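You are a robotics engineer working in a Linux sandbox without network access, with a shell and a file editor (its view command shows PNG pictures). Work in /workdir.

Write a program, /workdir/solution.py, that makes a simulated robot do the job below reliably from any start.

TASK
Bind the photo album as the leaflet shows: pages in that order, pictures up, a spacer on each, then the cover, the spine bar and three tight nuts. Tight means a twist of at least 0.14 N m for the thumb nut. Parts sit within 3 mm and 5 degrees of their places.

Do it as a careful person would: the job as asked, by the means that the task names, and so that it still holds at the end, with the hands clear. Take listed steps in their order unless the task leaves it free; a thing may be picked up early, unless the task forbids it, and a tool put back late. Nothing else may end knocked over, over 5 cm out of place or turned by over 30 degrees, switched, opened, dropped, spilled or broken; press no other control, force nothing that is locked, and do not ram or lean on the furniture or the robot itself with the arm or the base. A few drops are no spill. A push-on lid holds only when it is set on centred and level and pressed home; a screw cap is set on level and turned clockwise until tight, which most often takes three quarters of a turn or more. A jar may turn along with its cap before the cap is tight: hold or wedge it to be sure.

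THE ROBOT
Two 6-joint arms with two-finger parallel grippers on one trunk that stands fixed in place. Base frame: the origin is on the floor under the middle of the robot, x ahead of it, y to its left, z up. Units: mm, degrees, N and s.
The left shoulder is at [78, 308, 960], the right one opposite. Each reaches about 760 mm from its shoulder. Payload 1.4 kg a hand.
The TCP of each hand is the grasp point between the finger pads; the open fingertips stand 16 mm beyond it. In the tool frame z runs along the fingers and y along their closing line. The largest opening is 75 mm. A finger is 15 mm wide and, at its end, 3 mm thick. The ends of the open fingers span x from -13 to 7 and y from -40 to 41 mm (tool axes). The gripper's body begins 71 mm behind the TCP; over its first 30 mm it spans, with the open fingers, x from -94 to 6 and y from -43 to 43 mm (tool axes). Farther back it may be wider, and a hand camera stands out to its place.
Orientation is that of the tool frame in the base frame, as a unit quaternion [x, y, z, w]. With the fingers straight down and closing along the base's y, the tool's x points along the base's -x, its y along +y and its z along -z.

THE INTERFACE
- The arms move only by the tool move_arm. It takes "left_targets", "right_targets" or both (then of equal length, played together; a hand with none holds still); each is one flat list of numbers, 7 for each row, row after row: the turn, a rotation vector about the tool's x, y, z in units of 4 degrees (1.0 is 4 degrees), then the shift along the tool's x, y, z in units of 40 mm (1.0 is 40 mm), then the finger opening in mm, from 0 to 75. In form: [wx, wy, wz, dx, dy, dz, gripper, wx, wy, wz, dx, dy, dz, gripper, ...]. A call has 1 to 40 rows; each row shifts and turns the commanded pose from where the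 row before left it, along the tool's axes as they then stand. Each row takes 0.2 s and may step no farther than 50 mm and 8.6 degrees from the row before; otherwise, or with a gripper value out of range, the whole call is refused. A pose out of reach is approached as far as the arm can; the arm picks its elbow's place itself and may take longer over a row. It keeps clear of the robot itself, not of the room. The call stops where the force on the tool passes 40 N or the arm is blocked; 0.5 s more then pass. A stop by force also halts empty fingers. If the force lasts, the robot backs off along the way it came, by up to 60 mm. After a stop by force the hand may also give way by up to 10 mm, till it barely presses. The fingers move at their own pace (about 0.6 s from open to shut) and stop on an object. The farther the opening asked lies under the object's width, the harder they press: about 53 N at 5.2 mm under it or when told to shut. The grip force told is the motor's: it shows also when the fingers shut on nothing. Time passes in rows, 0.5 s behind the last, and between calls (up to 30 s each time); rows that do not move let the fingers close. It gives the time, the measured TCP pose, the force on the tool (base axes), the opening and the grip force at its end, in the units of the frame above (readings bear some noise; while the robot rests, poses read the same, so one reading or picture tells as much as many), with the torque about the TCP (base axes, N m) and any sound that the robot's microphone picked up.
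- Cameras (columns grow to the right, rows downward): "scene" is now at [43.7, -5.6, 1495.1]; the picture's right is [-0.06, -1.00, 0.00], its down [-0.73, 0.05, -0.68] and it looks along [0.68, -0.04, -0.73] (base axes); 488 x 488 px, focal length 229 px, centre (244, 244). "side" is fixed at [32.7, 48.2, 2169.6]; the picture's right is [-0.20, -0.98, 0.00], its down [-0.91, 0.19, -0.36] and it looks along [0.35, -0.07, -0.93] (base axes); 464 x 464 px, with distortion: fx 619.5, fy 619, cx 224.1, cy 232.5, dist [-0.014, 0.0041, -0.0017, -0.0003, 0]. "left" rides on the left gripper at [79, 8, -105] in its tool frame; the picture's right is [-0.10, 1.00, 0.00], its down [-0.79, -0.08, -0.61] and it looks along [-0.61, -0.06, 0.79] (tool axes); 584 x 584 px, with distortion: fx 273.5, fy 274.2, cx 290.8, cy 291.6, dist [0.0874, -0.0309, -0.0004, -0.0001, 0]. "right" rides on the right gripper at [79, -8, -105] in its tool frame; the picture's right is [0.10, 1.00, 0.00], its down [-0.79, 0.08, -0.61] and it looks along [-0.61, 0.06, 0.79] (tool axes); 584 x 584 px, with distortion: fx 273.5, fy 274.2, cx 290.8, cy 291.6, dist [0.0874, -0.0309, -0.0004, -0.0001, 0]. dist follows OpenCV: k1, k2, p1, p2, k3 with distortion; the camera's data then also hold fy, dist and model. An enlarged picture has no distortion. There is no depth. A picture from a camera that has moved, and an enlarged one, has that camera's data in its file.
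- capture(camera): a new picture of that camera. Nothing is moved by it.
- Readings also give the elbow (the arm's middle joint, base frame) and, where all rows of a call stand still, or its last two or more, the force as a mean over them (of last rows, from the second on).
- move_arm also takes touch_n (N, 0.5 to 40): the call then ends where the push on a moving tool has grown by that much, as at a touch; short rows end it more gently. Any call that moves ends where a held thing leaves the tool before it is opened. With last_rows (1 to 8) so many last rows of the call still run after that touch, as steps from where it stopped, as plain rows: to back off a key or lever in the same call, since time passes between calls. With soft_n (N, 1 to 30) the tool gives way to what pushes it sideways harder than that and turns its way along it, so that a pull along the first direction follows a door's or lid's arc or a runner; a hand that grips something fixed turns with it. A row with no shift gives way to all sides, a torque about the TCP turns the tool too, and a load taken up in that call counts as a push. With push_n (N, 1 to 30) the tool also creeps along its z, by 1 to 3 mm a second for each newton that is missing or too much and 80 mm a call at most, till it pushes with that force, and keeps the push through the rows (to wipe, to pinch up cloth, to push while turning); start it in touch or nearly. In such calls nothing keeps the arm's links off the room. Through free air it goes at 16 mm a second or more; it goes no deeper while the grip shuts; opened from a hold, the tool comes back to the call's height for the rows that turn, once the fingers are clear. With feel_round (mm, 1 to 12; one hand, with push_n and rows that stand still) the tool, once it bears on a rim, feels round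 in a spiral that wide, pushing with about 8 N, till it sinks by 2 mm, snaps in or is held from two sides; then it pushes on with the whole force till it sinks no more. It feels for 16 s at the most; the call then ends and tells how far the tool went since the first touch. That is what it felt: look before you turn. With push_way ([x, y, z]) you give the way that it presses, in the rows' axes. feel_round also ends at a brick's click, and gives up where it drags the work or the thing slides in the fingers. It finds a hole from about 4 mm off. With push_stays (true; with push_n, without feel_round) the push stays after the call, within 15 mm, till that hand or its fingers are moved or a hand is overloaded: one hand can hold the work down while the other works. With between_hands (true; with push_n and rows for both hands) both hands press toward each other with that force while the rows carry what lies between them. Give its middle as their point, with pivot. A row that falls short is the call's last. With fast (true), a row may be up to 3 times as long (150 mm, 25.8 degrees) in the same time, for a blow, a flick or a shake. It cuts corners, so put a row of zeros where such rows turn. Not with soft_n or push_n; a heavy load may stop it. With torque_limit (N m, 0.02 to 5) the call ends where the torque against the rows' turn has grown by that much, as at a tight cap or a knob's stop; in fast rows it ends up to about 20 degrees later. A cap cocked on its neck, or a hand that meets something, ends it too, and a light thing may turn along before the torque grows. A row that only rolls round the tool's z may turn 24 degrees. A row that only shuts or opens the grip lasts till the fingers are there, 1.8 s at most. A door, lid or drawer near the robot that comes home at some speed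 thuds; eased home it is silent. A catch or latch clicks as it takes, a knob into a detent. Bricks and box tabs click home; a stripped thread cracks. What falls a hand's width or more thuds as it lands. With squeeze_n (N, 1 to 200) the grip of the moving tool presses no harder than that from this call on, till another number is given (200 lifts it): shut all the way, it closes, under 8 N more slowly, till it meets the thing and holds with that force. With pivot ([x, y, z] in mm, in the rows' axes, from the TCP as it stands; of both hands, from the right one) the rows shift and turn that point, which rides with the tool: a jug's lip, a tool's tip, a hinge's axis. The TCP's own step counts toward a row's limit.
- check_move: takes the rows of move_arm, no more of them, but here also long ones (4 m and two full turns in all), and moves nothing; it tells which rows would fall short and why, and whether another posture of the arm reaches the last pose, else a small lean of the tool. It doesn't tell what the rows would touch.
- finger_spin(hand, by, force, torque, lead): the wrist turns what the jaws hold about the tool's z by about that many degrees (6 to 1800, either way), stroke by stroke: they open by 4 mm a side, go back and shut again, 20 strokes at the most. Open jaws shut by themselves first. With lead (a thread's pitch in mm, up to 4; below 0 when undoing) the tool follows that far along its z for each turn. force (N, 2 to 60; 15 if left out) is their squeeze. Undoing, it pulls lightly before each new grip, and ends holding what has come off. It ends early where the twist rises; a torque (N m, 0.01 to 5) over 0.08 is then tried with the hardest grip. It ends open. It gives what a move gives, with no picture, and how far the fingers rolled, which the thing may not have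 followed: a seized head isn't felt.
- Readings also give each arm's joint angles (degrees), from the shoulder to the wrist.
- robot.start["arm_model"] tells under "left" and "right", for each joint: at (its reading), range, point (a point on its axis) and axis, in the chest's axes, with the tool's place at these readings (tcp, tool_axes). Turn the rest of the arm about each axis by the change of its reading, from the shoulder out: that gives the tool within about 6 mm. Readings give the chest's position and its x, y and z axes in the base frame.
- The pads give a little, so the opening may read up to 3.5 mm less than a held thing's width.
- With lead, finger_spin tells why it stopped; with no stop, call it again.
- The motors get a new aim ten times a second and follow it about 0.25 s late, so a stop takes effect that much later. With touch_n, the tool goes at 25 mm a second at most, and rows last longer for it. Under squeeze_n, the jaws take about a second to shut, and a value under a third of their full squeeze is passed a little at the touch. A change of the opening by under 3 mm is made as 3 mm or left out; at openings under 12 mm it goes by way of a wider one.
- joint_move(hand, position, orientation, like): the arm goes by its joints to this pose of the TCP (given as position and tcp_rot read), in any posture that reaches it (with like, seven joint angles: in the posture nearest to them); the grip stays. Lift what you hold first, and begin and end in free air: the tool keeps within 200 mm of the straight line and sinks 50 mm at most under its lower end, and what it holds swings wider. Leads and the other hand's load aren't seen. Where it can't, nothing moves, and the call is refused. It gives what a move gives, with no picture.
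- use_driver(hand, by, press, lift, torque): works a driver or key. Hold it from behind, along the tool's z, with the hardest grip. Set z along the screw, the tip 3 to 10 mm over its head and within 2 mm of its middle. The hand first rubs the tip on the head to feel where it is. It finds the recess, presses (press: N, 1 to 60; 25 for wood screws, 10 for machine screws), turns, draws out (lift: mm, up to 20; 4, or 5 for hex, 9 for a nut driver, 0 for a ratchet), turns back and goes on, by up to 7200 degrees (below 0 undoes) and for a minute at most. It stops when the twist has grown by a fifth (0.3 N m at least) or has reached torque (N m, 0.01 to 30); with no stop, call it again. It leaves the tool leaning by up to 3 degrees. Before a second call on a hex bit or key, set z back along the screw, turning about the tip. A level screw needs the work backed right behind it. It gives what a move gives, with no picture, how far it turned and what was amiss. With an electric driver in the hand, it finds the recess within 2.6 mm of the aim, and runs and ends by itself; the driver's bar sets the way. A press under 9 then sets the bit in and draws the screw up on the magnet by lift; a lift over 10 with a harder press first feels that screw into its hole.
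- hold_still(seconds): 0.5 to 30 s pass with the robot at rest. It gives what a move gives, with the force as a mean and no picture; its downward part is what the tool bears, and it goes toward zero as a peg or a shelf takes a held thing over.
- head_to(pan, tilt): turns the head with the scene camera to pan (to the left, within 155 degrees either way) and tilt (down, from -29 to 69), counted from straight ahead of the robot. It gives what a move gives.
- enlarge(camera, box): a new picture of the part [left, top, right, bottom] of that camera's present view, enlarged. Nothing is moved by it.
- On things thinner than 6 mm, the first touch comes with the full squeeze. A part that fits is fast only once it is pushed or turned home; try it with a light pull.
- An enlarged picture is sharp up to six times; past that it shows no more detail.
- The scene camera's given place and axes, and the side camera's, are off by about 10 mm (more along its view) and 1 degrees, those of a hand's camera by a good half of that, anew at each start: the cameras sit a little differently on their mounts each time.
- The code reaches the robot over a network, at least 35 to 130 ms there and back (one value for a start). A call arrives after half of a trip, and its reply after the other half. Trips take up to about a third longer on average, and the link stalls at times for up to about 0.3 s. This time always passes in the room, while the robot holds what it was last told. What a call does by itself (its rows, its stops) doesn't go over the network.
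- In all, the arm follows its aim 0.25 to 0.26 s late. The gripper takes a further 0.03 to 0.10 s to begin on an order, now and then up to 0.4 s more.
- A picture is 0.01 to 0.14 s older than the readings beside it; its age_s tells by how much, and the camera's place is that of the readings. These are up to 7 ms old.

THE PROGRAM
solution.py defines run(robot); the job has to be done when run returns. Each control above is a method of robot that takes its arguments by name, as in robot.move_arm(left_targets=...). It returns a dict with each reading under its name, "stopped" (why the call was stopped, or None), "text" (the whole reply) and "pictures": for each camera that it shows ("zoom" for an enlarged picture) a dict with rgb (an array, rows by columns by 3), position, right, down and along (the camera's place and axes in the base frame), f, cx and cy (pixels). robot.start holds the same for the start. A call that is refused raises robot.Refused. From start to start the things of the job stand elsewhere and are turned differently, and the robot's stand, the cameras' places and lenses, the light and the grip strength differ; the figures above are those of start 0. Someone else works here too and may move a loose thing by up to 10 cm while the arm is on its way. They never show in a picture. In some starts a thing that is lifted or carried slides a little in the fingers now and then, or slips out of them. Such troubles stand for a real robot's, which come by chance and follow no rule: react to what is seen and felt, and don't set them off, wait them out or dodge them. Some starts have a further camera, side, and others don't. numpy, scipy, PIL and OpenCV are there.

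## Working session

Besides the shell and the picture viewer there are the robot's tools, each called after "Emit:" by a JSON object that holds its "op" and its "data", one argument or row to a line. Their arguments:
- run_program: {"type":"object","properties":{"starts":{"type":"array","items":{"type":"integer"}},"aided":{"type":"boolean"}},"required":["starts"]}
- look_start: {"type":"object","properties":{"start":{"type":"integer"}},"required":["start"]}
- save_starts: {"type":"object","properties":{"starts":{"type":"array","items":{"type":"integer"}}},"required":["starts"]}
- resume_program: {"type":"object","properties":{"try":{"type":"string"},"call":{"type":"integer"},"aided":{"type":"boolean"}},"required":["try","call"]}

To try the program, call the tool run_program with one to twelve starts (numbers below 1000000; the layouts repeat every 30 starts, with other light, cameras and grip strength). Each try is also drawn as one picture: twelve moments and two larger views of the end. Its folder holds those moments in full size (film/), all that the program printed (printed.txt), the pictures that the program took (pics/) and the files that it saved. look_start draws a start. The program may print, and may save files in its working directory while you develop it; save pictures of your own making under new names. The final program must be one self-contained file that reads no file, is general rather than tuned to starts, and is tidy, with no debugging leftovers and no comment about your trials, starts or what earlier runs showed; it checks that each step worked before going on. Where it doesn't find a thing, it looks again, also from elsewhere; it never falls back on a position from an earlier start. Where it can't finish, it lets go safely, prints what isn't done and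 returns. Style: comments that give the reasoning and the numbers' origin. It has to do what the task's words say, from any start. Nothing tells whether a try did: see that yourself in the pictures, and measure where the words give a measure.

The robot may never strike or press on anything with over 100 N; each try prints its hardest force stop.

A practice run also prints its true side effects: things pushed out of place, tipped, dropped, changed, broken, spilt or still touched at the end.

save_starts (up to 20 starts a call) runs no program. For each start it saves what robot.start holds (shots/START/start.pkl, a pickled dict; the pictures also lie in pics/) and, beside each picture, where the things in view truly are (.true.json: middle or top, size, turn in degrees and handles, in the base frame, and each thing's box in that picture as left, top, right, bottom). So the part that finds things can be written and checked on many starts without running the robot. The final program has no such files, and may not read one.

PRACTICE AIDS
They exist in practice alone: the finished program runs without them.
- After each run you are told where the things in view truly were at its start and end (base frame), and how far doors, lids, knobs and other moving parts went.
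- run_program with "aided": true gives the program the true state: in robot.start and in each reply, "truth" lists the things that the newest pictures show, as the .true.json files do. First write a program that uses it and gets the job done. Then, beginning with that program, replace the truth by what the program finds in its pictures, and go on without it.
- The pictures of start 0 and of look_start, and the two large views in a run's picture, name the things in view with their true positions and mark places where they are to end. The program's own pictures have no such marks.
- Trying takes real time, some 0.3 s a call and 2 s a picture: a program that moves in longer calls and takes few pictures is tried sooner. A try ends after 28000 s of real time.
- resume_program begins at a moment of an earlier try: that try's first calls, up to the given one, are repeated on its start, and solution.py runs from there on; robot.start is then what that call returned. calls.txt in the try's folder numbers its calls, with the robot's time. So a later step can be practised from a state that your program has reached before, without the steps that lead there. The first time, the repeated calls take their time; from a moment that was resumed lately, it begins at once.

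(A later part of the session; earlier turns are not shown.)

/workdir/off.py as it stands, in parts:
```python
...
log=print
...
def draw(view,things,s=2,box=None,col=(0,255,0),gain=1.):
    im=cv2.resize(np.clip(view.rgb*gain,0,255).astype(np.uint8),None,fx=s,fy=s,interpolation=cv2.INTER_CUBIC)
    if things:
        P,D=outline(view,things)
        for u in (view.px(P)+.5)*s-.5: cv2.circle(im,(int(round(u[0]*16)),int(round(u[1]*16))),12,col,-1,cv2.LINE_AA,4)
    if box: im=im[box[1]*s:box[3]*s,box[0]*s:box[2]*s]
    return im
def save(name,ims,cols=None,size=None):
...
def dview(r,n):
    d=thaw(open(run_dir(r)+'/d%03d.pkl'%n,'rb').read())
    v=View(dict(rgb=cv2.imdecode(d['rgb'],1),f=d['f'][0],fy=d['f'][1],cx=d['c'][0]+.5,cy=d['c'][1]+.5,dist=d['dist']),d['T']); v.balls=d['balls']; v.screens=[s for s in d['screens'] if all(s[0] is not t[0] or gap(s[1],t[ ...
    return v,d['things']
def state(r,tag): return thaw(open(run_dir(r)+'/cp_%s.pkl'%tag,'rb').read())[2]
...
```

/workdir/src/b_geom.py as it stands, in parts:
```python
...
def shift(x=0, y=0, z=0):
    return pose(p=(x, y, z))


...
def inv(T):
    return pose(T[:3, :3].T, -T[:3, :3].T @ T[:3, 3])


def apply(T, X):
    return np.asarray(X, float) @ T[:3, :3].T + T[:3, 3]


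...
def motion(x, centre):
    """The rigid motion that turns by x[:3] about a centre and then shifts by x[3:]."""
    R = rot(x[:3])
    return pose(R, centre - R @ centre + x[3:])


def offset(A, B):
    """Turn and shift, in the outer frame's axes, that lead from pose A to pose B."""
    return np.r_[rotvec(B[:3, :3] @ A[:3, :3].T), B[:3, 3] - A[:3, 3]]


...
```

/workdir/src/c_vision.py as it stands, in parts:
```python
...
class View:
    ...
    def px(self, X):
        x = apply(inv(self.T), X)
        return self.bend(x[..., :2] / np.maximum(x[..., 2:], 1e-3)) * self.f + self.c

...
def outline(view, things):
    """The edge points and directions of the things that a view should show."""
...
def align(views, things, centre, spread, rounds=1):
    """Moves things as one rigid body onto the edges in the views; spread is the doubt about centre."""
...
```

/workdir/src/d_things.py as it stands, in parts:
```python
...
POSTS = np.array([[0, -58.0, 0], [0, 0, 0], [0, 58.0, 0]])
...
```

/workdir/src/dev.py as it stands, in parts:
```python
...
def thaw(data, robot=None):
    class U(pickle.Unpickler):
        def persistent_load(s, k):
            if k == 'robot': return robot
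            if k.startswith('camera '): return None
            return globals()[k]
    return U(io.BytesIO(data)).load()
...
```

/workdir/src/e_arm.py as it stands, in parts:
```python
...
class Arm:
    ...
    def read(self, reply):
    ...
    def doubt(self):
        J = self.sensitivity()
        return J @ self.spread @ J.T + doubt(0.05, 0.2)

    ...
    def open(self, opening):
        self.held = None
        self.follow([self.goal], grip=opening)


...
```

View /workdir/v/m.png

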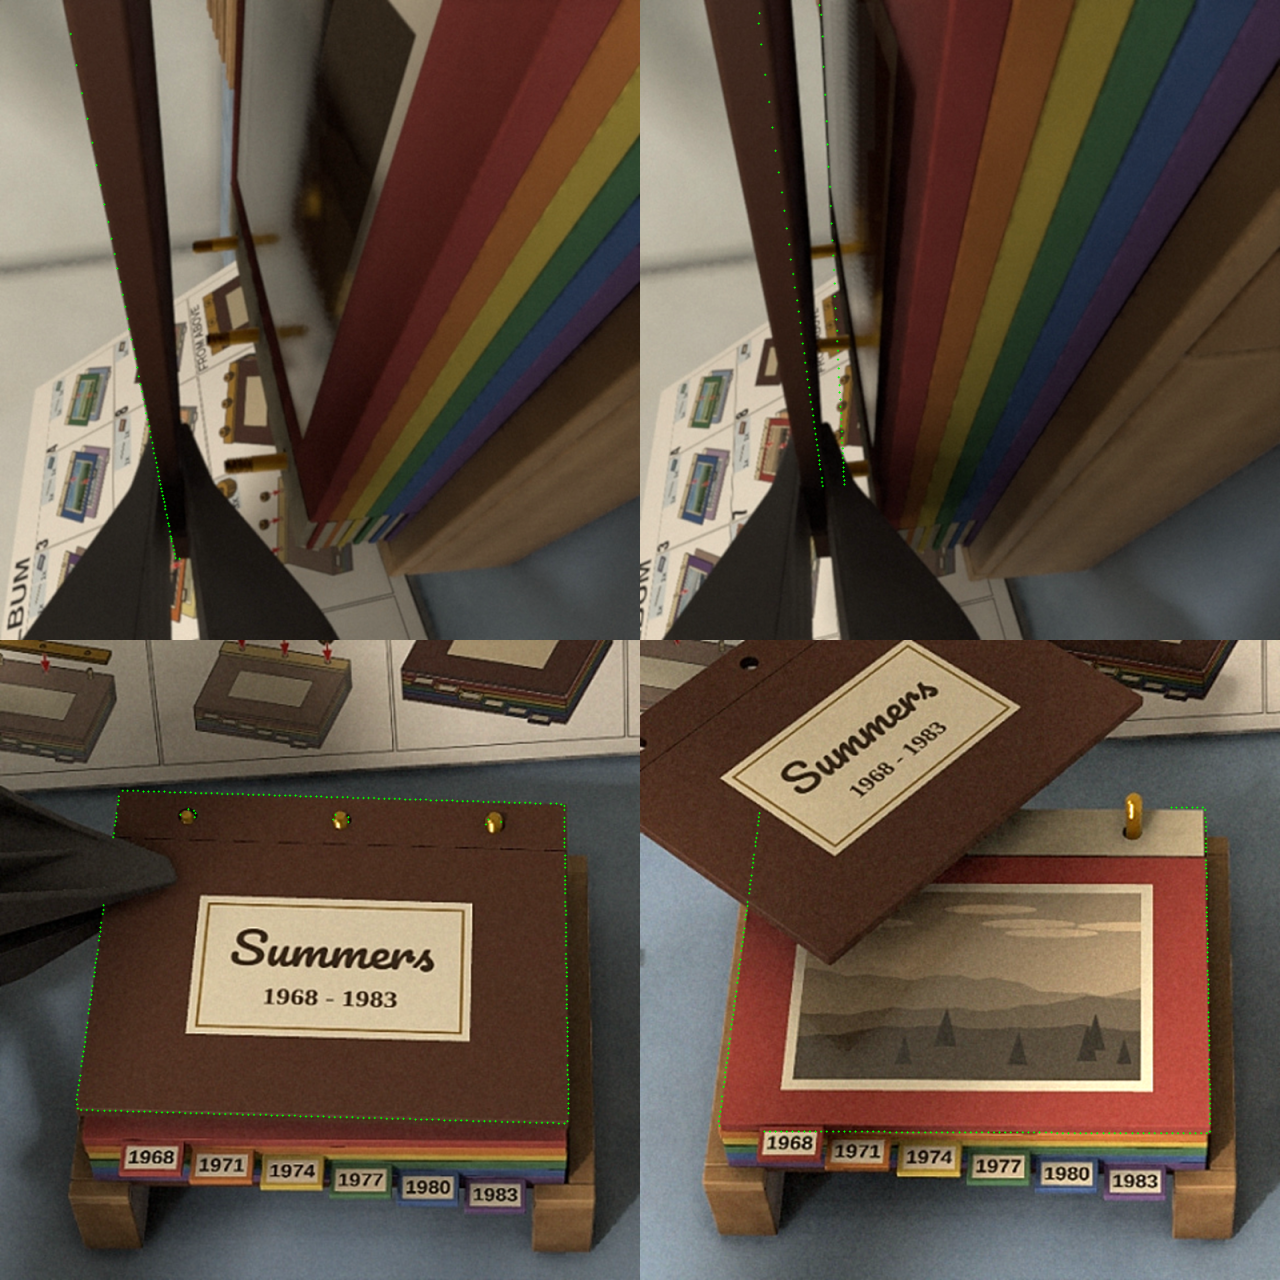

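```bash
cd /workdir; cat > t.py <<'E'
exec(open('/workdir/off.py').read())
own,th=dview('034_start69',214); sc,_=dview('034_start69',215)
shape,T=th[0]
centre=apply(T,(-35,77,2.5))
T0=motion(-np.array([-0.07,0.68,-0.05,4.75,0.79,-4.99]),centre)@T
c0=apply(T0,(-35,77,2.5))
print(apply(T0,POSTS), [len(outline(v,[(shape,T0)])[0]) for v in (own,sc)], [len(outline(v,[(shape,T)])[0]) for v in (own,sc)])
for sp,r in ((doubt(1,2),2),(doubt(1,2),1),(doubt(.4,1),2),(doubt(.25,.5),1),(doubt(.5,1),1)):
    f=align([own,sc],[(shape,T0)],c0,sp,r); print(r,np.diag(sp)[[0,3]]**.5,round(f.quality,2),np.array(f.qualities),offset(shift(*c0),f.move@shift(*c0)),[len(outline(v,[(shape,f.move@T0)])[0]) for v in (own,sc)])
E
python t.py
python - <<'E'
import re,glob,numpy as np
from collections import defaultdict
D=defaultdict(list)
for f in glob.glob('/workdir/runs/03[34]*/log.txt'):
    L=open(f).read().splitlines()
    last=None
    for l in L:
        m=re.match(r'  locate (\w+|spine bar) \[([\d. ]+)\] \[([^\]]*)\]',l)
        if m: last=(m[1],[float(x) for x in m[2].split()],[float(x) for x in m[3].split()],f[14:25])
        for tag in ('high holes','hover holes','seen holes','placed'):
            if l.startswith(tag) and last: D[tag,last[0]].append(last)
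for k in sorted(D):
    q=np.array([x[1] for x in D[k]]); mv=np.array([x[2] for x in D[k]])
    print(k,len(q),'q pct1,5,50',np.percentile(q,[1,5,50],axis=0).T.round(2).tolist(),'move 95/99',np.percentile(np.linalg.norm(mv[:,3:],axis=1),[50,95,99]).round(1), 'z',np.percentile(mv[:,5],[0,2,50,98,100]).round(1))
E
```

```text
[[ -0.75 -58.1   39.94]
 [ -0.69  -0.14  42.13]
 [ -0.64  57.82  44.32]] [57, 302] [85, 291]
2 [1. 2.] 0.62 [0.34 0.71] [-0.08  0.67 -0.05  4.74  0.78 -4.97] [86, 291]
1 [1. 2.] 0.59 [0.2  0.71] [-0.06  0.73 -0.04  4.52  0.76 -4.69] [85, 292]
2 [0.4 1. ] 0.55 [0.78 0.51] [ 0.07  0.06  0.05  0.27 -0.06 -0.08] [61, 305]
1 [0.25 0.5 ] 0.55 [0.78 0.51] [ 0.04  0.05  0.04  0.22 -0.05 -0.08] [59, 302]
1 [0.5 1. ] 0.55 [0.78 0.51] [ 0.09  0.06  0.06  0.28 -0.04 -0.09] [61, 306]
('high holes', 'cover') 12 q pct1,5,50 [[0.31, 0.34, 0.78], [0.48, 0.5, 0.6]] move 95/99 [3.4 5.2 5.3] z [-4.1 -4.  -0.9  0.6  0.6]
('high holes', 'page') 92 q pct1,5,50 [[0.32, 0.36, 0.5], [0.53, 0.55, 0.68]] move 95/99 [2.5 4.9 7.6] z [-6.2 -4.8 -0.8  1.2  1.9]
('high holes', 'spacer') 89 q pct1,5,50 [[0.31, 0.34, 0.59], [0.36, 0.48, 0.66]] move 95/99 [1.3 3.3 4.2] z [-1.9 -1.7 -0.4  1.5  1.5]
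('high holes', 'spine bar') 15 q pct1,5,50 [[0.48, 0.52, 0.62], [0.43, 0.49, 0.65]] move 95/99 [1.4 3.2 4. ] z [-2.6 -2.1 -0.2  1.2  1.3]
('hover holes', 'cover') 16 q pct1,5,50 [[0.31, 0.31, 0.72], [0.54, 0.56, 0.66]] move 95/99 [0.4 0.7 0.7] z [-0.4 -0.4 -0.   0.1  0.1]
('hover holes', 'page') 93 q pct1,5,50 [[0.29, 0.36, 0.53], [0.56, 0.59, 0.71]] move 95/99 [0.3 0.8 1.5] z [-1.6 -0.2  0.   0.2  1.3]
('hover holes', 'spacer') 90 q pct1,5,50 [[0.33, 0.38, 0.62], [0.38, 0.5, 0.7]] move 95/99 [0.3 0.7 0.9] z [-1.  -0.6  0.   0.4  0.4]
('hover holes', 'spine bar') 23 q pct1,5,50 [[0.5, 0.52, 0.58], [0.5, 0.5, 0.68]] move 95/99 [0.4 1.  1.2] z [-0.3 -0.3  0.1  0.6  0.8]Traceback (most recent call last):
  File "<stdin>", line 13, in <module>
ValueError: setting an array element with a sequence. The requested array has an inhomogeneous shape after 1 dimensions. The detected shape was (13,) + inhomogeneous part.
```

```bash
cd /workdir; cat > t.py <<'E'
exec(open('/workdir/off.py').read())
import re
from collections import defaultdict
D=defaultdict(list)
for rd in sorted(glob.glob('/workdir/runs/03[34]*')):
    r=os.path.basename(rd)
    if not os.path.exists(rd+'/cp_ready.pkl'): continue
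    b=state(r,'ready')[0]; mount=b.left.mount
    L=open(rd+'/log.txt').read().splitlines(); nums=[]; name=None; q=None
    for l in L:
        m=re.match(r'    # (\d+) loc',l)
        if m: nums.append(int(m[1]))
        m=re.match(r'  locate (\w+|spine bar) \[([\d. ]+)\]',l)
        if m: name=m[1]; q=m[2]
        for tag in ('high holes','hover holes','seen holes'):
            if l.startswith(tag):
                d=thaw(open(rd+'/d%03d.pkl'%nums[-2],'rb').read())
                hand=d['T']@inv(mount); sh,T=d['things'][0]
                G=inv(T)@hand   # hand in part frame
                if name in('page','cover'): D[name,tag].append((G[2,3]-2.5,np.degrees(G[2,0]),np.degrees(G[2,2]),r[4:],nums[-2],q))
                else: D[name,tag].append((G[0,3],np.degrees(G[0,0]),np.degrees(G[0,2]),r[4:],nums[-2],q))
for k in sorted(D):
    a=np.array([x[:3] for x in D[k]]); print(k,len(a),'mean',a.mean(0),'sd',a.std(0),'min',a.min(0),'max',a.max(0))
    for x in D[k]:
        if abs(x[0]-np.median(a[:,0]))>1.5: print('     ',np.array(x[:3]),x[3:])
E
python t.py
```

```text
('cover', 'high holes') 12 mean [ 0.6  -0.08  0.14] sd [1.19 0.19 0.25] min [ 0.05 -0.4  -0.28] max [4.53 0.24 0.58]
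      [4.53 0.14 0.05] ('start83', 212, '0.37 0.72')
('cover', 'hover holes') 16 mean [ 1.75 -0.15  0.1 ] sd [2.27 0.3  0.29] min [-0.01 -0.97 -0.45] max [5.71 0.29 0.58]
      [ 4.89 -0.97 -0.06] ('start64', 230, '0.33 0.72')
      [ 4.42  0.29 -0.45] ('start64', 236, '0.46 0.7 ')
      [ 5.67 -0.37  0.22] ('start69', 217, '0.31 0.69')
      [ 5.71 -0.24  0.19] ('start69', 223, '0.32 0.69')
      [4.73 0.02 0.11] ('start83', 215, '0.38 0.72')
('cover', 'seen holes') 16 mean [ 2.38 -0.17 -0.02] sd [2.54 0.31 0.34] min [-0.07 -1.   -0.53] max [6.17 0.28 0.87]
      [ 4.85 -1.   -0.11] ('start64', 227, '0.31 0.72')
      [ 4.52  0.23 -0.53] ('start64', 233, '0.48 0.7 ')
      [ 4.49  0.28 -0.48] ('start64', 239, '0.47 0.68')
      [ 5.3  -0.36  0.34] ('start69', 214, '0.35 0.71')
      [ 5.37 -0.1   0.13] ('start69', 220, '0.28 0.68')
      [ 6.17 -0.02 -0.03] ('start69', 226, '0.37 0.68')
      [ 5.86 -0.6  -0.04] ('start83', 218, '0.3 0.7')
('page', 'high holes') 92 mean [0.47 0.07 0.07] sd [0.85 0.29 0.25] min [-2.57 -0.31 -0.67] max [4.33 0.88 1.01]
      [-2.57  0.2   1.01] ('start49', 56, '0.54 0.64')
      [ 2.01  0.65 -0.27] ('start53', 56, '0.4  0.69')
      [ 1.91  0.77 -0.5 ] ('start53', 82, '0.39 0.68')
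      [ 1.9   0.88 -0.45] ('start53', 108, '0.41 0.69')
      [1.73 0.34 0.04] ('start64', 65, '0.41 0.72')
      [1.82 0.23 0.24] ('start64', 91, '0.44 0.7 ')
      [1.81 0.23 0.23] ('start64', 117, '0.44 0.65')
      [ 1.73  0.21 -0.06] ('start64', 143, '0.42 0.81')
      [ 4.33  0.41 -0.08] ('start68', 69, '0.36 0.6 ')
      [ 1.79  0.65 -0.14] ('start83', 56, '0.34 0.66')
      [1.88 0.58 0.21] ('start83', 82, '0.39 0.64')
      [1.81 0.64 0.04] ('start83', 108, '0.42 0.63')
      [1.92 0.67 0.18] ('start83', 134, '0.39 0.8 ')
      [ 1.92 -0.01  0.03] ('start83', 186, '0.39 0.75')
('page', 'hover holes') 93 mean [0.46 0.07 0.05] sd [0.86 0.3  0.25] min [-2.56 -0.38 -0.65] max [4.3  0.88 1.03]
      [-2.56  0.13  1.03] ('start49', 59, '0.53 0.65')
      [ 2.01  0.65 -0.32] ('start53', 59, '0.42 0.7 ')
      [ 1.83  0.81 -0.64] ('start53', 85, '0.41 0.69')
      [ 1.95  0.88 -0.44] ('start53', 111, '0.42 0.69')
      [1.75 0.29 0.  ] ('start64', 68, '0.44 0.72')
      [1.68 0.33 0.03] ('start64', 94, '0.43 0.7 ')
      [1.73 0.27 0.08] ('start64', 120, '0.46 0.68')
      [ 1.67  0.26 -0.15] ('start64', 146, '0.4  0.81')
      [ 1.66  0.79 -0.09] ('start64', 172, '0.42 0.75')
      [ 4.3   0.4  -0.12] ('start68', 72, '0.36 0.6 ')
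      [ 1.68  0.37 -0.31] ('start69', 185, '0.29 0.75')
      [1.94 0.55 0.01] ('start83', 59, '0.34 0.67')
      [1.79 0.65 0.07] ('start83', 85, '0.42 0.68')
      [ 1.91  0.56 -0.01] ('start83', 111, '0.37 0.69')
      [1.85 0.72 0.09] ('start83', 137, '0.43 0.8 ')
      [ 1.85  0.54 -0.06] ('start83', 163, '0.43 0.75')
      [ 1.92 -0.02 -0.07] ('start83', 189, '0.41 0.74')
('page', 'seen holes') 93 mean [ 0.57  0.08 -0.02] sd [0.91 0.3  0.26] min [-0.27 -0.31 -0.79] max [4.52 0.84 0.45]
      [ 1.89  0.01 -0.24] ('start35', 58, '0.36 0.71')
      [ 1.61 -0.24  0.02] ('start39', 110, '0.38 0.74')
      [ 1.91  0.77 -0.55] ('start53', 62, '0.45 0.75')
      [ 2.06  0.73 -0.62] ('start53', 88, '0.42 0.71')
      [ 2.09  0.8  -0.48] ('start53', 114, '0.42 0.72')
      [ 1.96  0.72 -0.79] ('start53', 140, '0.43 0.81')
      [ 1.99  0.04 -0.43] ('start53', 166, '0.45 0.77')
      [ 1.77  0.29 -0.01] ('start64', 71, '0.43 0.74')
      [ 1.77  0.24 -0.17] ('start64', 97, '0.44 0.74')
      [ 1.75  0.28 -0.09] ('start64', 123, '0.45 0.71')
      [ 1.8   0.21 -0.27] ('start64', 149, '0.43 0.8 ')
      [ 4.52  0.84 -0.57] ('start64', 175, '0.49 0.72')
      [1.81 0.7  0.  ] ('start64', 201, '0.47 0.67')
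      [ 1.7  -0.27 -0.  ] ('start68', 133, '0.41 0.58')
      [ 1.67  0.54 -0.3 ] ('start69', 136, '0.26 0.79')
      [ 1.7   0.47 -0.37] ('start69', 188, '0.25 0.75')
      [1.97 0.7  0.07] ('start83', 62, '0.32 0.72')
      [1.94 0.54 0.02] ('start83', 88, '0.43 0.71')
      [ 1.93  0.59 -0.2 ] ('start83', 114, '0.33 0.67')
      [1.79 0.77 0.06] ('start83', 140, '0.45 0.75')
      [ 1.86  0.53 -0.18] ('start83', 166, '0.44 0.76')
      [ 1.94 -0.01 -0.1 ] ('start83', 192, '0.38 0.78')
('spacer', 'high holes') 89 mean [ 0.33 -1.11 -0.88] sd [0.78 3.13 3.46] min [ -2.03 -12.15 -11.82] max [2.6  8.26 9.58]
      [-2.03  8.26  9.55] ('start53', 146, '0.52 0.64')
      [-1.97  7.1   8.51] ('start53', 172, '0.56 0.68')
      [-1.93  7.1   9.58] ('start53', 198, '0.59 0.68')
      [  2.6  -12.15 -11.82] ('start60', 150, '0.5  0.72')
      [ 1.72 -6.54 -7.11] ('start80', 64, '0.58 0.47')
      [ 2.09 -6.1  -6.99] ('start80', 90, '0.42 0.48')
      [ 1.84 -5.26 -7.07] ('start80', 116, '0.57 0.29')
      [ 1.85 -7.43 -6.49] ('start80', 142, '0.45 0.63')
      [ 1.77 -5.5  -6.99] ('start80', 168, '0.61 0.62')
      [ 1.8  -6.57 -7.28] ('start80', 194, '0.62 0.55')
('spacer', 'hover holes') 90 mean [ 0.34 -1.21 -1.  ] sd [0.77 3.13 3.44] min [ -1.98 -12.12 -11.85] max [2.62 8.16 9.69]
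      [-1.91  8.16  9.6 ] ('start53', 149, '0.59 0.68')
      [-1.96  7.11  8.57] ('start53', 175, '0.62 0.68')
      [-1.98  7.16  9.69] ('start53', 201, '0.64 0.69')
      [  2.62 -12.12 -11.85] ('start60', 153, '0.52 0.73')
      [ 1.95 -6.79 -6.89] ('start80', 67, '0.49 0.61')
      [ 1.97 -6.   -7.07] ('start80', 93, '0.52 0.79')
      [ 1.99 -5.41 -6.95] ('start80', 119, '0.64 0.73')
      [ 1.77 -7.22 -6.69] ('start80', 145, '0.58 0.77')
      [ 1.84 -5.57 -6.94] ('start80', 171, '0.63 0.78')
      [ 1.85 -6.66 -7.32] ('start80', 197, '0.62 0.71')
('spacer', 'seen holes') 90 mean [ 0.29 -1.04 -0.79] sd [0.78 3.2  3.51] min [ -2.1  -12.22 -12.02] max [2.61 8.12 9.93]
      [-1.93  8.12  9.65] ('start53', 152, '0.58 0.73')
      [-2.01  7.24  8.81] ('start53', 178, '0.66 0.72')
      [-2.1   7.36  9.93] ('start53', 204, '0.66 0.73')
      [  2.61 -12.22 -12.02] ('start60', 156, '0.59 0.75')
      [ 1.91 -6.71 -6.77] ('start80', 70, '0.59 0.68')
      [ 1.9  -5.98 -6.75] ('start80', 96, '0.61 0.76')
      [ 1.96 -5.31 -6.67] ('start80', 122, '0.62 0.7 ')
      [ 1.66 -7.01 -6.64] ('start80', 148, '0.65 0.82')
      [ 1.7  -5.48 -6.6 ] ('start80', 174, '0.71 0.76')
      [ 1.8  -6.79 -7.57] ('start80', 200, '0.76 0.86')
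('spine bar', 'high holes') 15 mean [ 0.71 -2.45 -2.73] sd [1.02 3.56 3.99] min [ -0.73  -9.62 -11.89] max [2.99 1.95 2.34]
      [ 2.34 -8.8  -9.45] ('start60', 234, '0.62 0.6 ')
      [ 2.31 -7.1  -7.51] ('start71', 250, '0.63 0.42')
      [  2.99  -9.62 -11.89] ('start80', 220, '0.72 0.58')
('spine bar', 'hover holes') 23 mean [ 0.54 -1.6  -1.78] sd [0.85 3.11 3.46] min [ -0.38  -9.7  -11.81] max [3.04 1.71 2.28]
      [ 2.4  -8.86 -9.44] ('start60', 237, '0.64 0.52')
      [ 2.29 -7.07 -7.49] ('start71', 253, '0.64 0.5 ')
      [  3.04  -9.7  -11.81] ('start80', 223, '0.73 0.75')
('spine bar', 'seen holes') 23 mean [ 0.65 -1.65 -1.73] sd [0.82 3.1  3.48] min [ -0.3   -9.75 -11.88] max [3.03 1.3  1.66]
      [ 2.42 -8.95 -9.52] ('start60', 240, '0.68 0.56')
      [ 2.31 -7.16 -7.54] ('start71', 256, '0.64 0.49')
      [  3.03  -9.75 -11.88] ('start80', 226, '0.72 0.65')
```

```bash
cd /workdir; rm -f v/m.png; cat > t.py <<'E'
exec(open('/workdir/off.py').read())
ims=[]
for r,n in (('033_start53',59),('034_start83',85),('034_start77',60),('034_start64',68)):
    try: v,th=dview(r,n)
    except Exception as e: print(e); continue
    print(r,n,v.size)
    im=cv2.resize(np.clip(v.rgb*min(2.2,215/np.percentile(v.rgb,99)),0,255).astype(np.uint8),(1100,1100),interpolation=cv2.INTER_CUBIC)
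    P,D=outline(v,th)
    for u in (v.px(P)+.5)*1100/v.size-.5: cv2.circle(im,(int(u[0]),int(u[1])),1,(0,255,0),-1)
    ims.append(im[100:1050,0:520])
save('m',ims,4,700)
E
python t.py; grep -n "hover holes" -B3 runs/034_start77/log.txt | head -5 | cut -c1-100
```

```text
033_start53 59 584
034_start83 85 584
034_start77 60 488
034_start64 68 584
122-  locate page [0.58 0.61] [0.01 0.06 0.04 0.4  0.02 0.06] [0.05 0.07 0.11 0.16 0.22 0.1 ]
123-    # 55 loc
124-    # 56 loc
125:hover holes [ 1.13  0.18 57.74  1.26  0.19 59.62  1.39  0.19 61.5 ] F [-1.8 -0.6  1.1] q [  7.  
--
```

View /workdir/v/m.png

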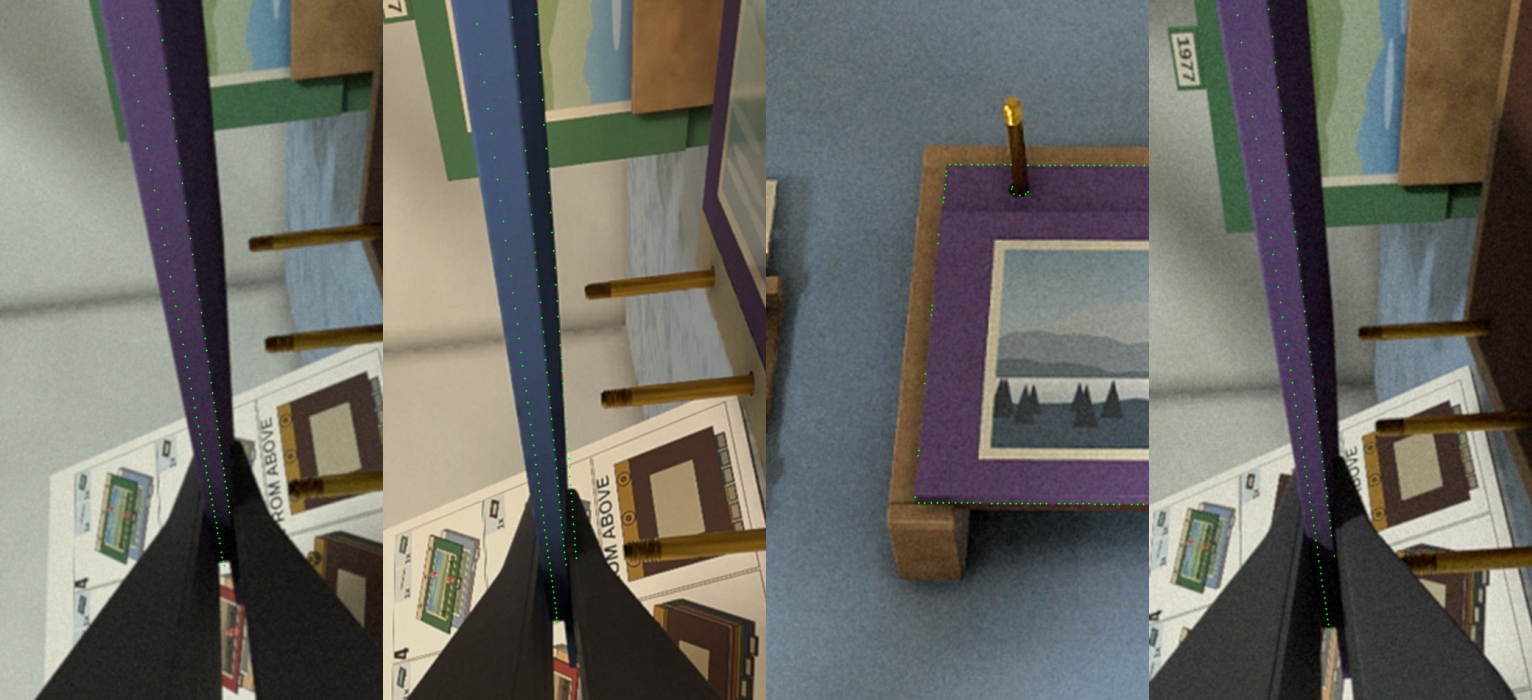

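```bash
cd /workdir; for d in runs/03[34]*; do echo "$(basename $d): $(grep -h '^<run_path>.Trouble' $d/log.txt | sed 's/<run_path>.Trouble: //' | uniq -c | tr -s ' ' | tr '\n' ';' | cut -c1-230)"; done; grep -h "STOPPED\|FARTHER" runs/034*/log.txt | cut -c1-150 | head -20
```

```text
033_start30:  1 the left arm cannot reach far enough;
033_start31:  1 the left arm cannot reach far enough;
033_start33:  1 the left arm cannot reach far enough;
033_start35:  1 the left arm cannot reach far enough;
033_start36: 
033_start37:  1 the left arm cannot reach far enough;
033_start39:  1 the left arm cannot reach far enough;
033_start43:  1 the right arm cannot reach far enough;
033_start47:  1 the left arm cannot reach far enough;
033_start49:  1 the right arm was stopped on its way;
033_start53:  1 a nut has left its post;
033_start58:  1 the right arm cannot reach far enough;
034_start60:  1 the right arm was stopped; 1 the nut has slipped from the right hand;
034_start63: 
034_start64:  4 the right arm finds no free way; 4 a nut is not where it should be;
034_start68:  8 a nut is out of reach;
034_start69:  4 the spine bar does not go on the posts;
034_start71:  1 the spacer does not go on the posts; 2 the left camera does not make out the posts; 1 the nut has slipped from the left hand; 1 only 2 of the three nuts can be found;
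034_start75:  4 a nut is out of reach; 1 the spacer has slipped from the left hand; 3 the spacer cannot be found where a hand could take it;
034_start76:  2 the left camera does not make out the posts;
034_start77:  1 the nut has slipped from the right hand; 1 the right arm was stopped;
034_start80:  1 a nut is not where it should be;
034_start83:  2 the left camera does not make out the posts; 4 a nut is not where it should be;
034_start88:  4 a nut is out of reach; 1 the left camera does not make out the posts; 4 a nut is out of reach;
  FARTHER 0.4181731621988078 0.6147194164545844
  FARTHER 0.6271899205135147 0.7387284735627859
STOPPED right stopped in row 1 (right hand): the held thing left the tool; the commanded pose is now the measured one [11.   0.8  1.1] 19.3
STOPPED right stopped in row 4 (right hand): the torque grew by the amount asked; the commanded pose is now the measured one [-4.1 -0.2 -1.4] 18.5
STOPPED right stopped in row 2 (right hand): the torque grew by the amount asked; the commanded pose is now the measured one [-12.9  -1.7   0.1] 18.8
STOPPED right stopped in row 5 (right hand): the held thing left the tool; the commanded pose is now the measured one [-0.1  0.7  0.2] 0.0
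STOPPED right stopped in row 11 (right hand): the torque grew by the amount asked; the commanded pose is now the measured one [4.  2.3 0.7] 18.5
STOPPED right stopped in row 3 (right hand): the torque grew by the amount asked; the commanded pose is now the measured one [-7.  -2.1  0.4] 18.5
STOPPED right stopped in row 7 (right hand): the torque grew by the amount asked; the commanded pose is now the measured one [2.9 1.7 0.7] 18.5
STOPPED left stopped in row 5 (left hand): the torque grew by the amount asked; the commanded pose is now the measured one [-5.2  3.8 -1.2] 18.5
STOPPED left stopped in row 3 (left hand): the torque grew by the amount asked; the commanded pose is now the measured one [-6.   4.9 -0.1] 18.5
STOPPED right stopped in row 4 (right hand): the torque grew by the amount asked; the commanded pose is now the measured one [-6.4 -2.2  0. ] 18.5
STOPPED right stopped in row 3 (right hand): the torque grew by the amount asked; the commanded pose is now the measured one [-8.7 -0.5  0.6] 18.8
STOPPED right stopped in row 4 (right hand): the torque grew by the amount asked; the commanded pose is now the measured one [-4.3 -1.5 -0.3] 18.5
STOPPED right stopped in row 3 (right hand): the torque grew by the amount asked; the commanded pose is now the measured one [-6.1 -2.4 -0.5] 18.5
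STOPPED left stopped in row 3 (left hand): the torque grew by the amount asked; the commanded pose is now the measured one [-7.1  6.6 -0.2] 18.5
STOPPED left stopped in row 4 (left hand): the torque grew by the amount asked; the commanded pose is now the measured one [-5.1  3.9 -1.5] 18.2
  FARTHER 0.5023601210025898 0.6247153026965933
STOPPED right stopped in row 6 (right hand): the torque grew by the amount asked; the commanded pose is now the measured one [-3.3 -0.8 -0.1] 18.6
STOPPED right stopped in row 2 (right hand): the torque grew by the amount asked; the commanded pose is now the measured one [-7.  -0.5 -1.8] 18.6
```

```bash
cd /workdir; ./lg 034_start75 | grep -v "^  File\|^    [a-z~^]\|   in " | grep -n -B9 -A22 "spacer has slipped" | cut -c1-190; ls runs/034_start75/pics | tail -22 | grep png | tr '\n' ' '
```

```text
184-way spacer [  0. -24.  11.] [ -7.75 -34.94   2.44] [ 0. -8. -0.] 8.0
185-  locate spacer [0.63] [ 0.01 -0.    0.08 -0.12  0.01  0.32] [0.21 0.1  0.06 0.18 0.23 0.21] #117
186-  locate spacer [0.8] [-0.01  0.12 -0.03 -0.41  0.03  0.31] [0.39 0.17 0.08 0.41 0.08 0.33] #118
187-at grasp [ 0.05  0.13 -0.02 -0.5  -0.07 -0.66] [ 3.1 -2.3 -1.7]
188-shut 21.3 10.0 [ 0.2   0.12 -0.04 -1.67  0.86 -1.92] [-0.7  0.3 -0.4]
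189-lifted 21.3 [ 0.5 -0.5 -3.1]
190-TEXT 268 move_arm ['stopped in row 8 (left hand): the held thing left the tool; the commanded pose is now the measured one']
191-STOPPED left stopped in row 8 (left hand): the held thing left the tool; the commanded pose is now the measured one [-0.5 -0.2  0.6] 0.0
192-TROUBLE Traceback (most recent call last):
193:<run_path>.Trouble: the spacer has slipped from the left hand
194- #119
195-  locate spacer [0.05] [ 0.   -0.    0.1  -0.06  0.48  0.  ] [0.5  0.5  1.37 1.07 1.6  0.5 ] #120
196-  locate spacer [0.15] [ 0.01  0.03 -0.09 -1.44 -0.02 -0.03] [0.5  0.46 0.49 0.65 0.64 0.5 ] #121
197-  locate spacer [0.45] [ 0.   -0.1   0.06 -3.82 -0.14 -0.06] [0.5  0.46 0.26 0.52 0.25 0.5 ] #122
198-  locate spacer [0.4] [-0.01 -0.01  0.14  1.3  -1.34  0.01] [0.5  0.47 0.3  0.57 0.28 0.5 ] #123
199-  locate spacer [0.5] [-0.08 -0.04  0.32  0.78 -0.18  0.  ] [0.49 0.48 0.34 0.66 0.29 0.5 ] #124
200-TROUBLE Traceback (most recent call last):
201-<run_path>.Trouble: the spacer cannot be found where a hand could take it
202- #125
203-  locate spacer [0.28] [-0.    0.02  0.24 -1.45 -1.25 -0.04] [0.5  0.5  0.86 1.4  0.54 0.5 ] #126
204-  locate spacer [0.16] [ 0.01  0.04  0.05 -1.41 -0.22 -0.03] [0.5  0.47 0.52 0.67 0.64 0.5 ] #127
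205-  locate spacer [0.46] [ 0.   -0.12  0.05 -3.8  -0.15 -0.05] [0.5  0.45 0.26 0.52 0.25 0.5 ] #128
206-  locate spacer [0.2] [ 0.    0.   -0.01 -0.    0.67  0.01] [0.5  0.5  0.95 3.   0.57 0.5 ] #129
207-  locate spacer [0.52] [-0.06 -0.03  0.31  0.74 -0.18  0.  ] [0.49 0.47 0.34 0.66 0.28 0.5 ] #130
208-TROUBLE Traceback (most recent call last):
209-<run_path>.Trouble: the spacer cannot be found where a hand could take it
210- #131
211-  locate spacer [0.38] [-0.01 -0.05  0.3  -0.16 -0.12  0.  ] [0.5  0.47 0.27 0.55 0.23 0.5 ] #132
212-  locate spacer [0.16] [ 0.01  0.04 -0.   -1.41 -0.16 -0.03] [0.5  0.46 0.53 0.66 0.65 0.5 ] #133
213-  locate spacer [0.45] [ 0.   -0.13  0.05 -3.79 -0.17 -0.05] [0.5  0.45 0.26 0.52 0.24 0.5 ] #134
214-  locate spacer [0.01] [ 0.    0.01 -0.13 -0.   -0.57 -0.01] [0.5  0.5  1.38 3.   1.73 0.5 ] #135
215-  locate spacer [0.52] [-0.07 -0.04  0.32  0.77 -0.18  0.01] [0.49 0.47 0.34 0.66 0.29 0.5 ] #136
323_zoom.png 324_scene.png 325_zoom.png 326_zoom.png 327_zoom.png 328_zoom.png 329_zoom.png 330_zoom.png 331_zoom.png 332_zoom.png 333_scene.png 
```

```bash
cd /workdir; rm -f v/m.png; cat > t.py <<'E'
exec(open('/workdir/off.py').read())
d='/workdir/runs/034_start75/pics/'
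ims=[np.array(Image.open(d+n).convert('RGB')) for n in ('325_zoom.png','326_zoom.png','327_zoom.png')]
for n in (122,123,124):
    v,th=dview('034_start75',n); ims.append(draw(v,th,1))
save('m',ims,3,488)
E
python t.py
```

```text
(no output)
```

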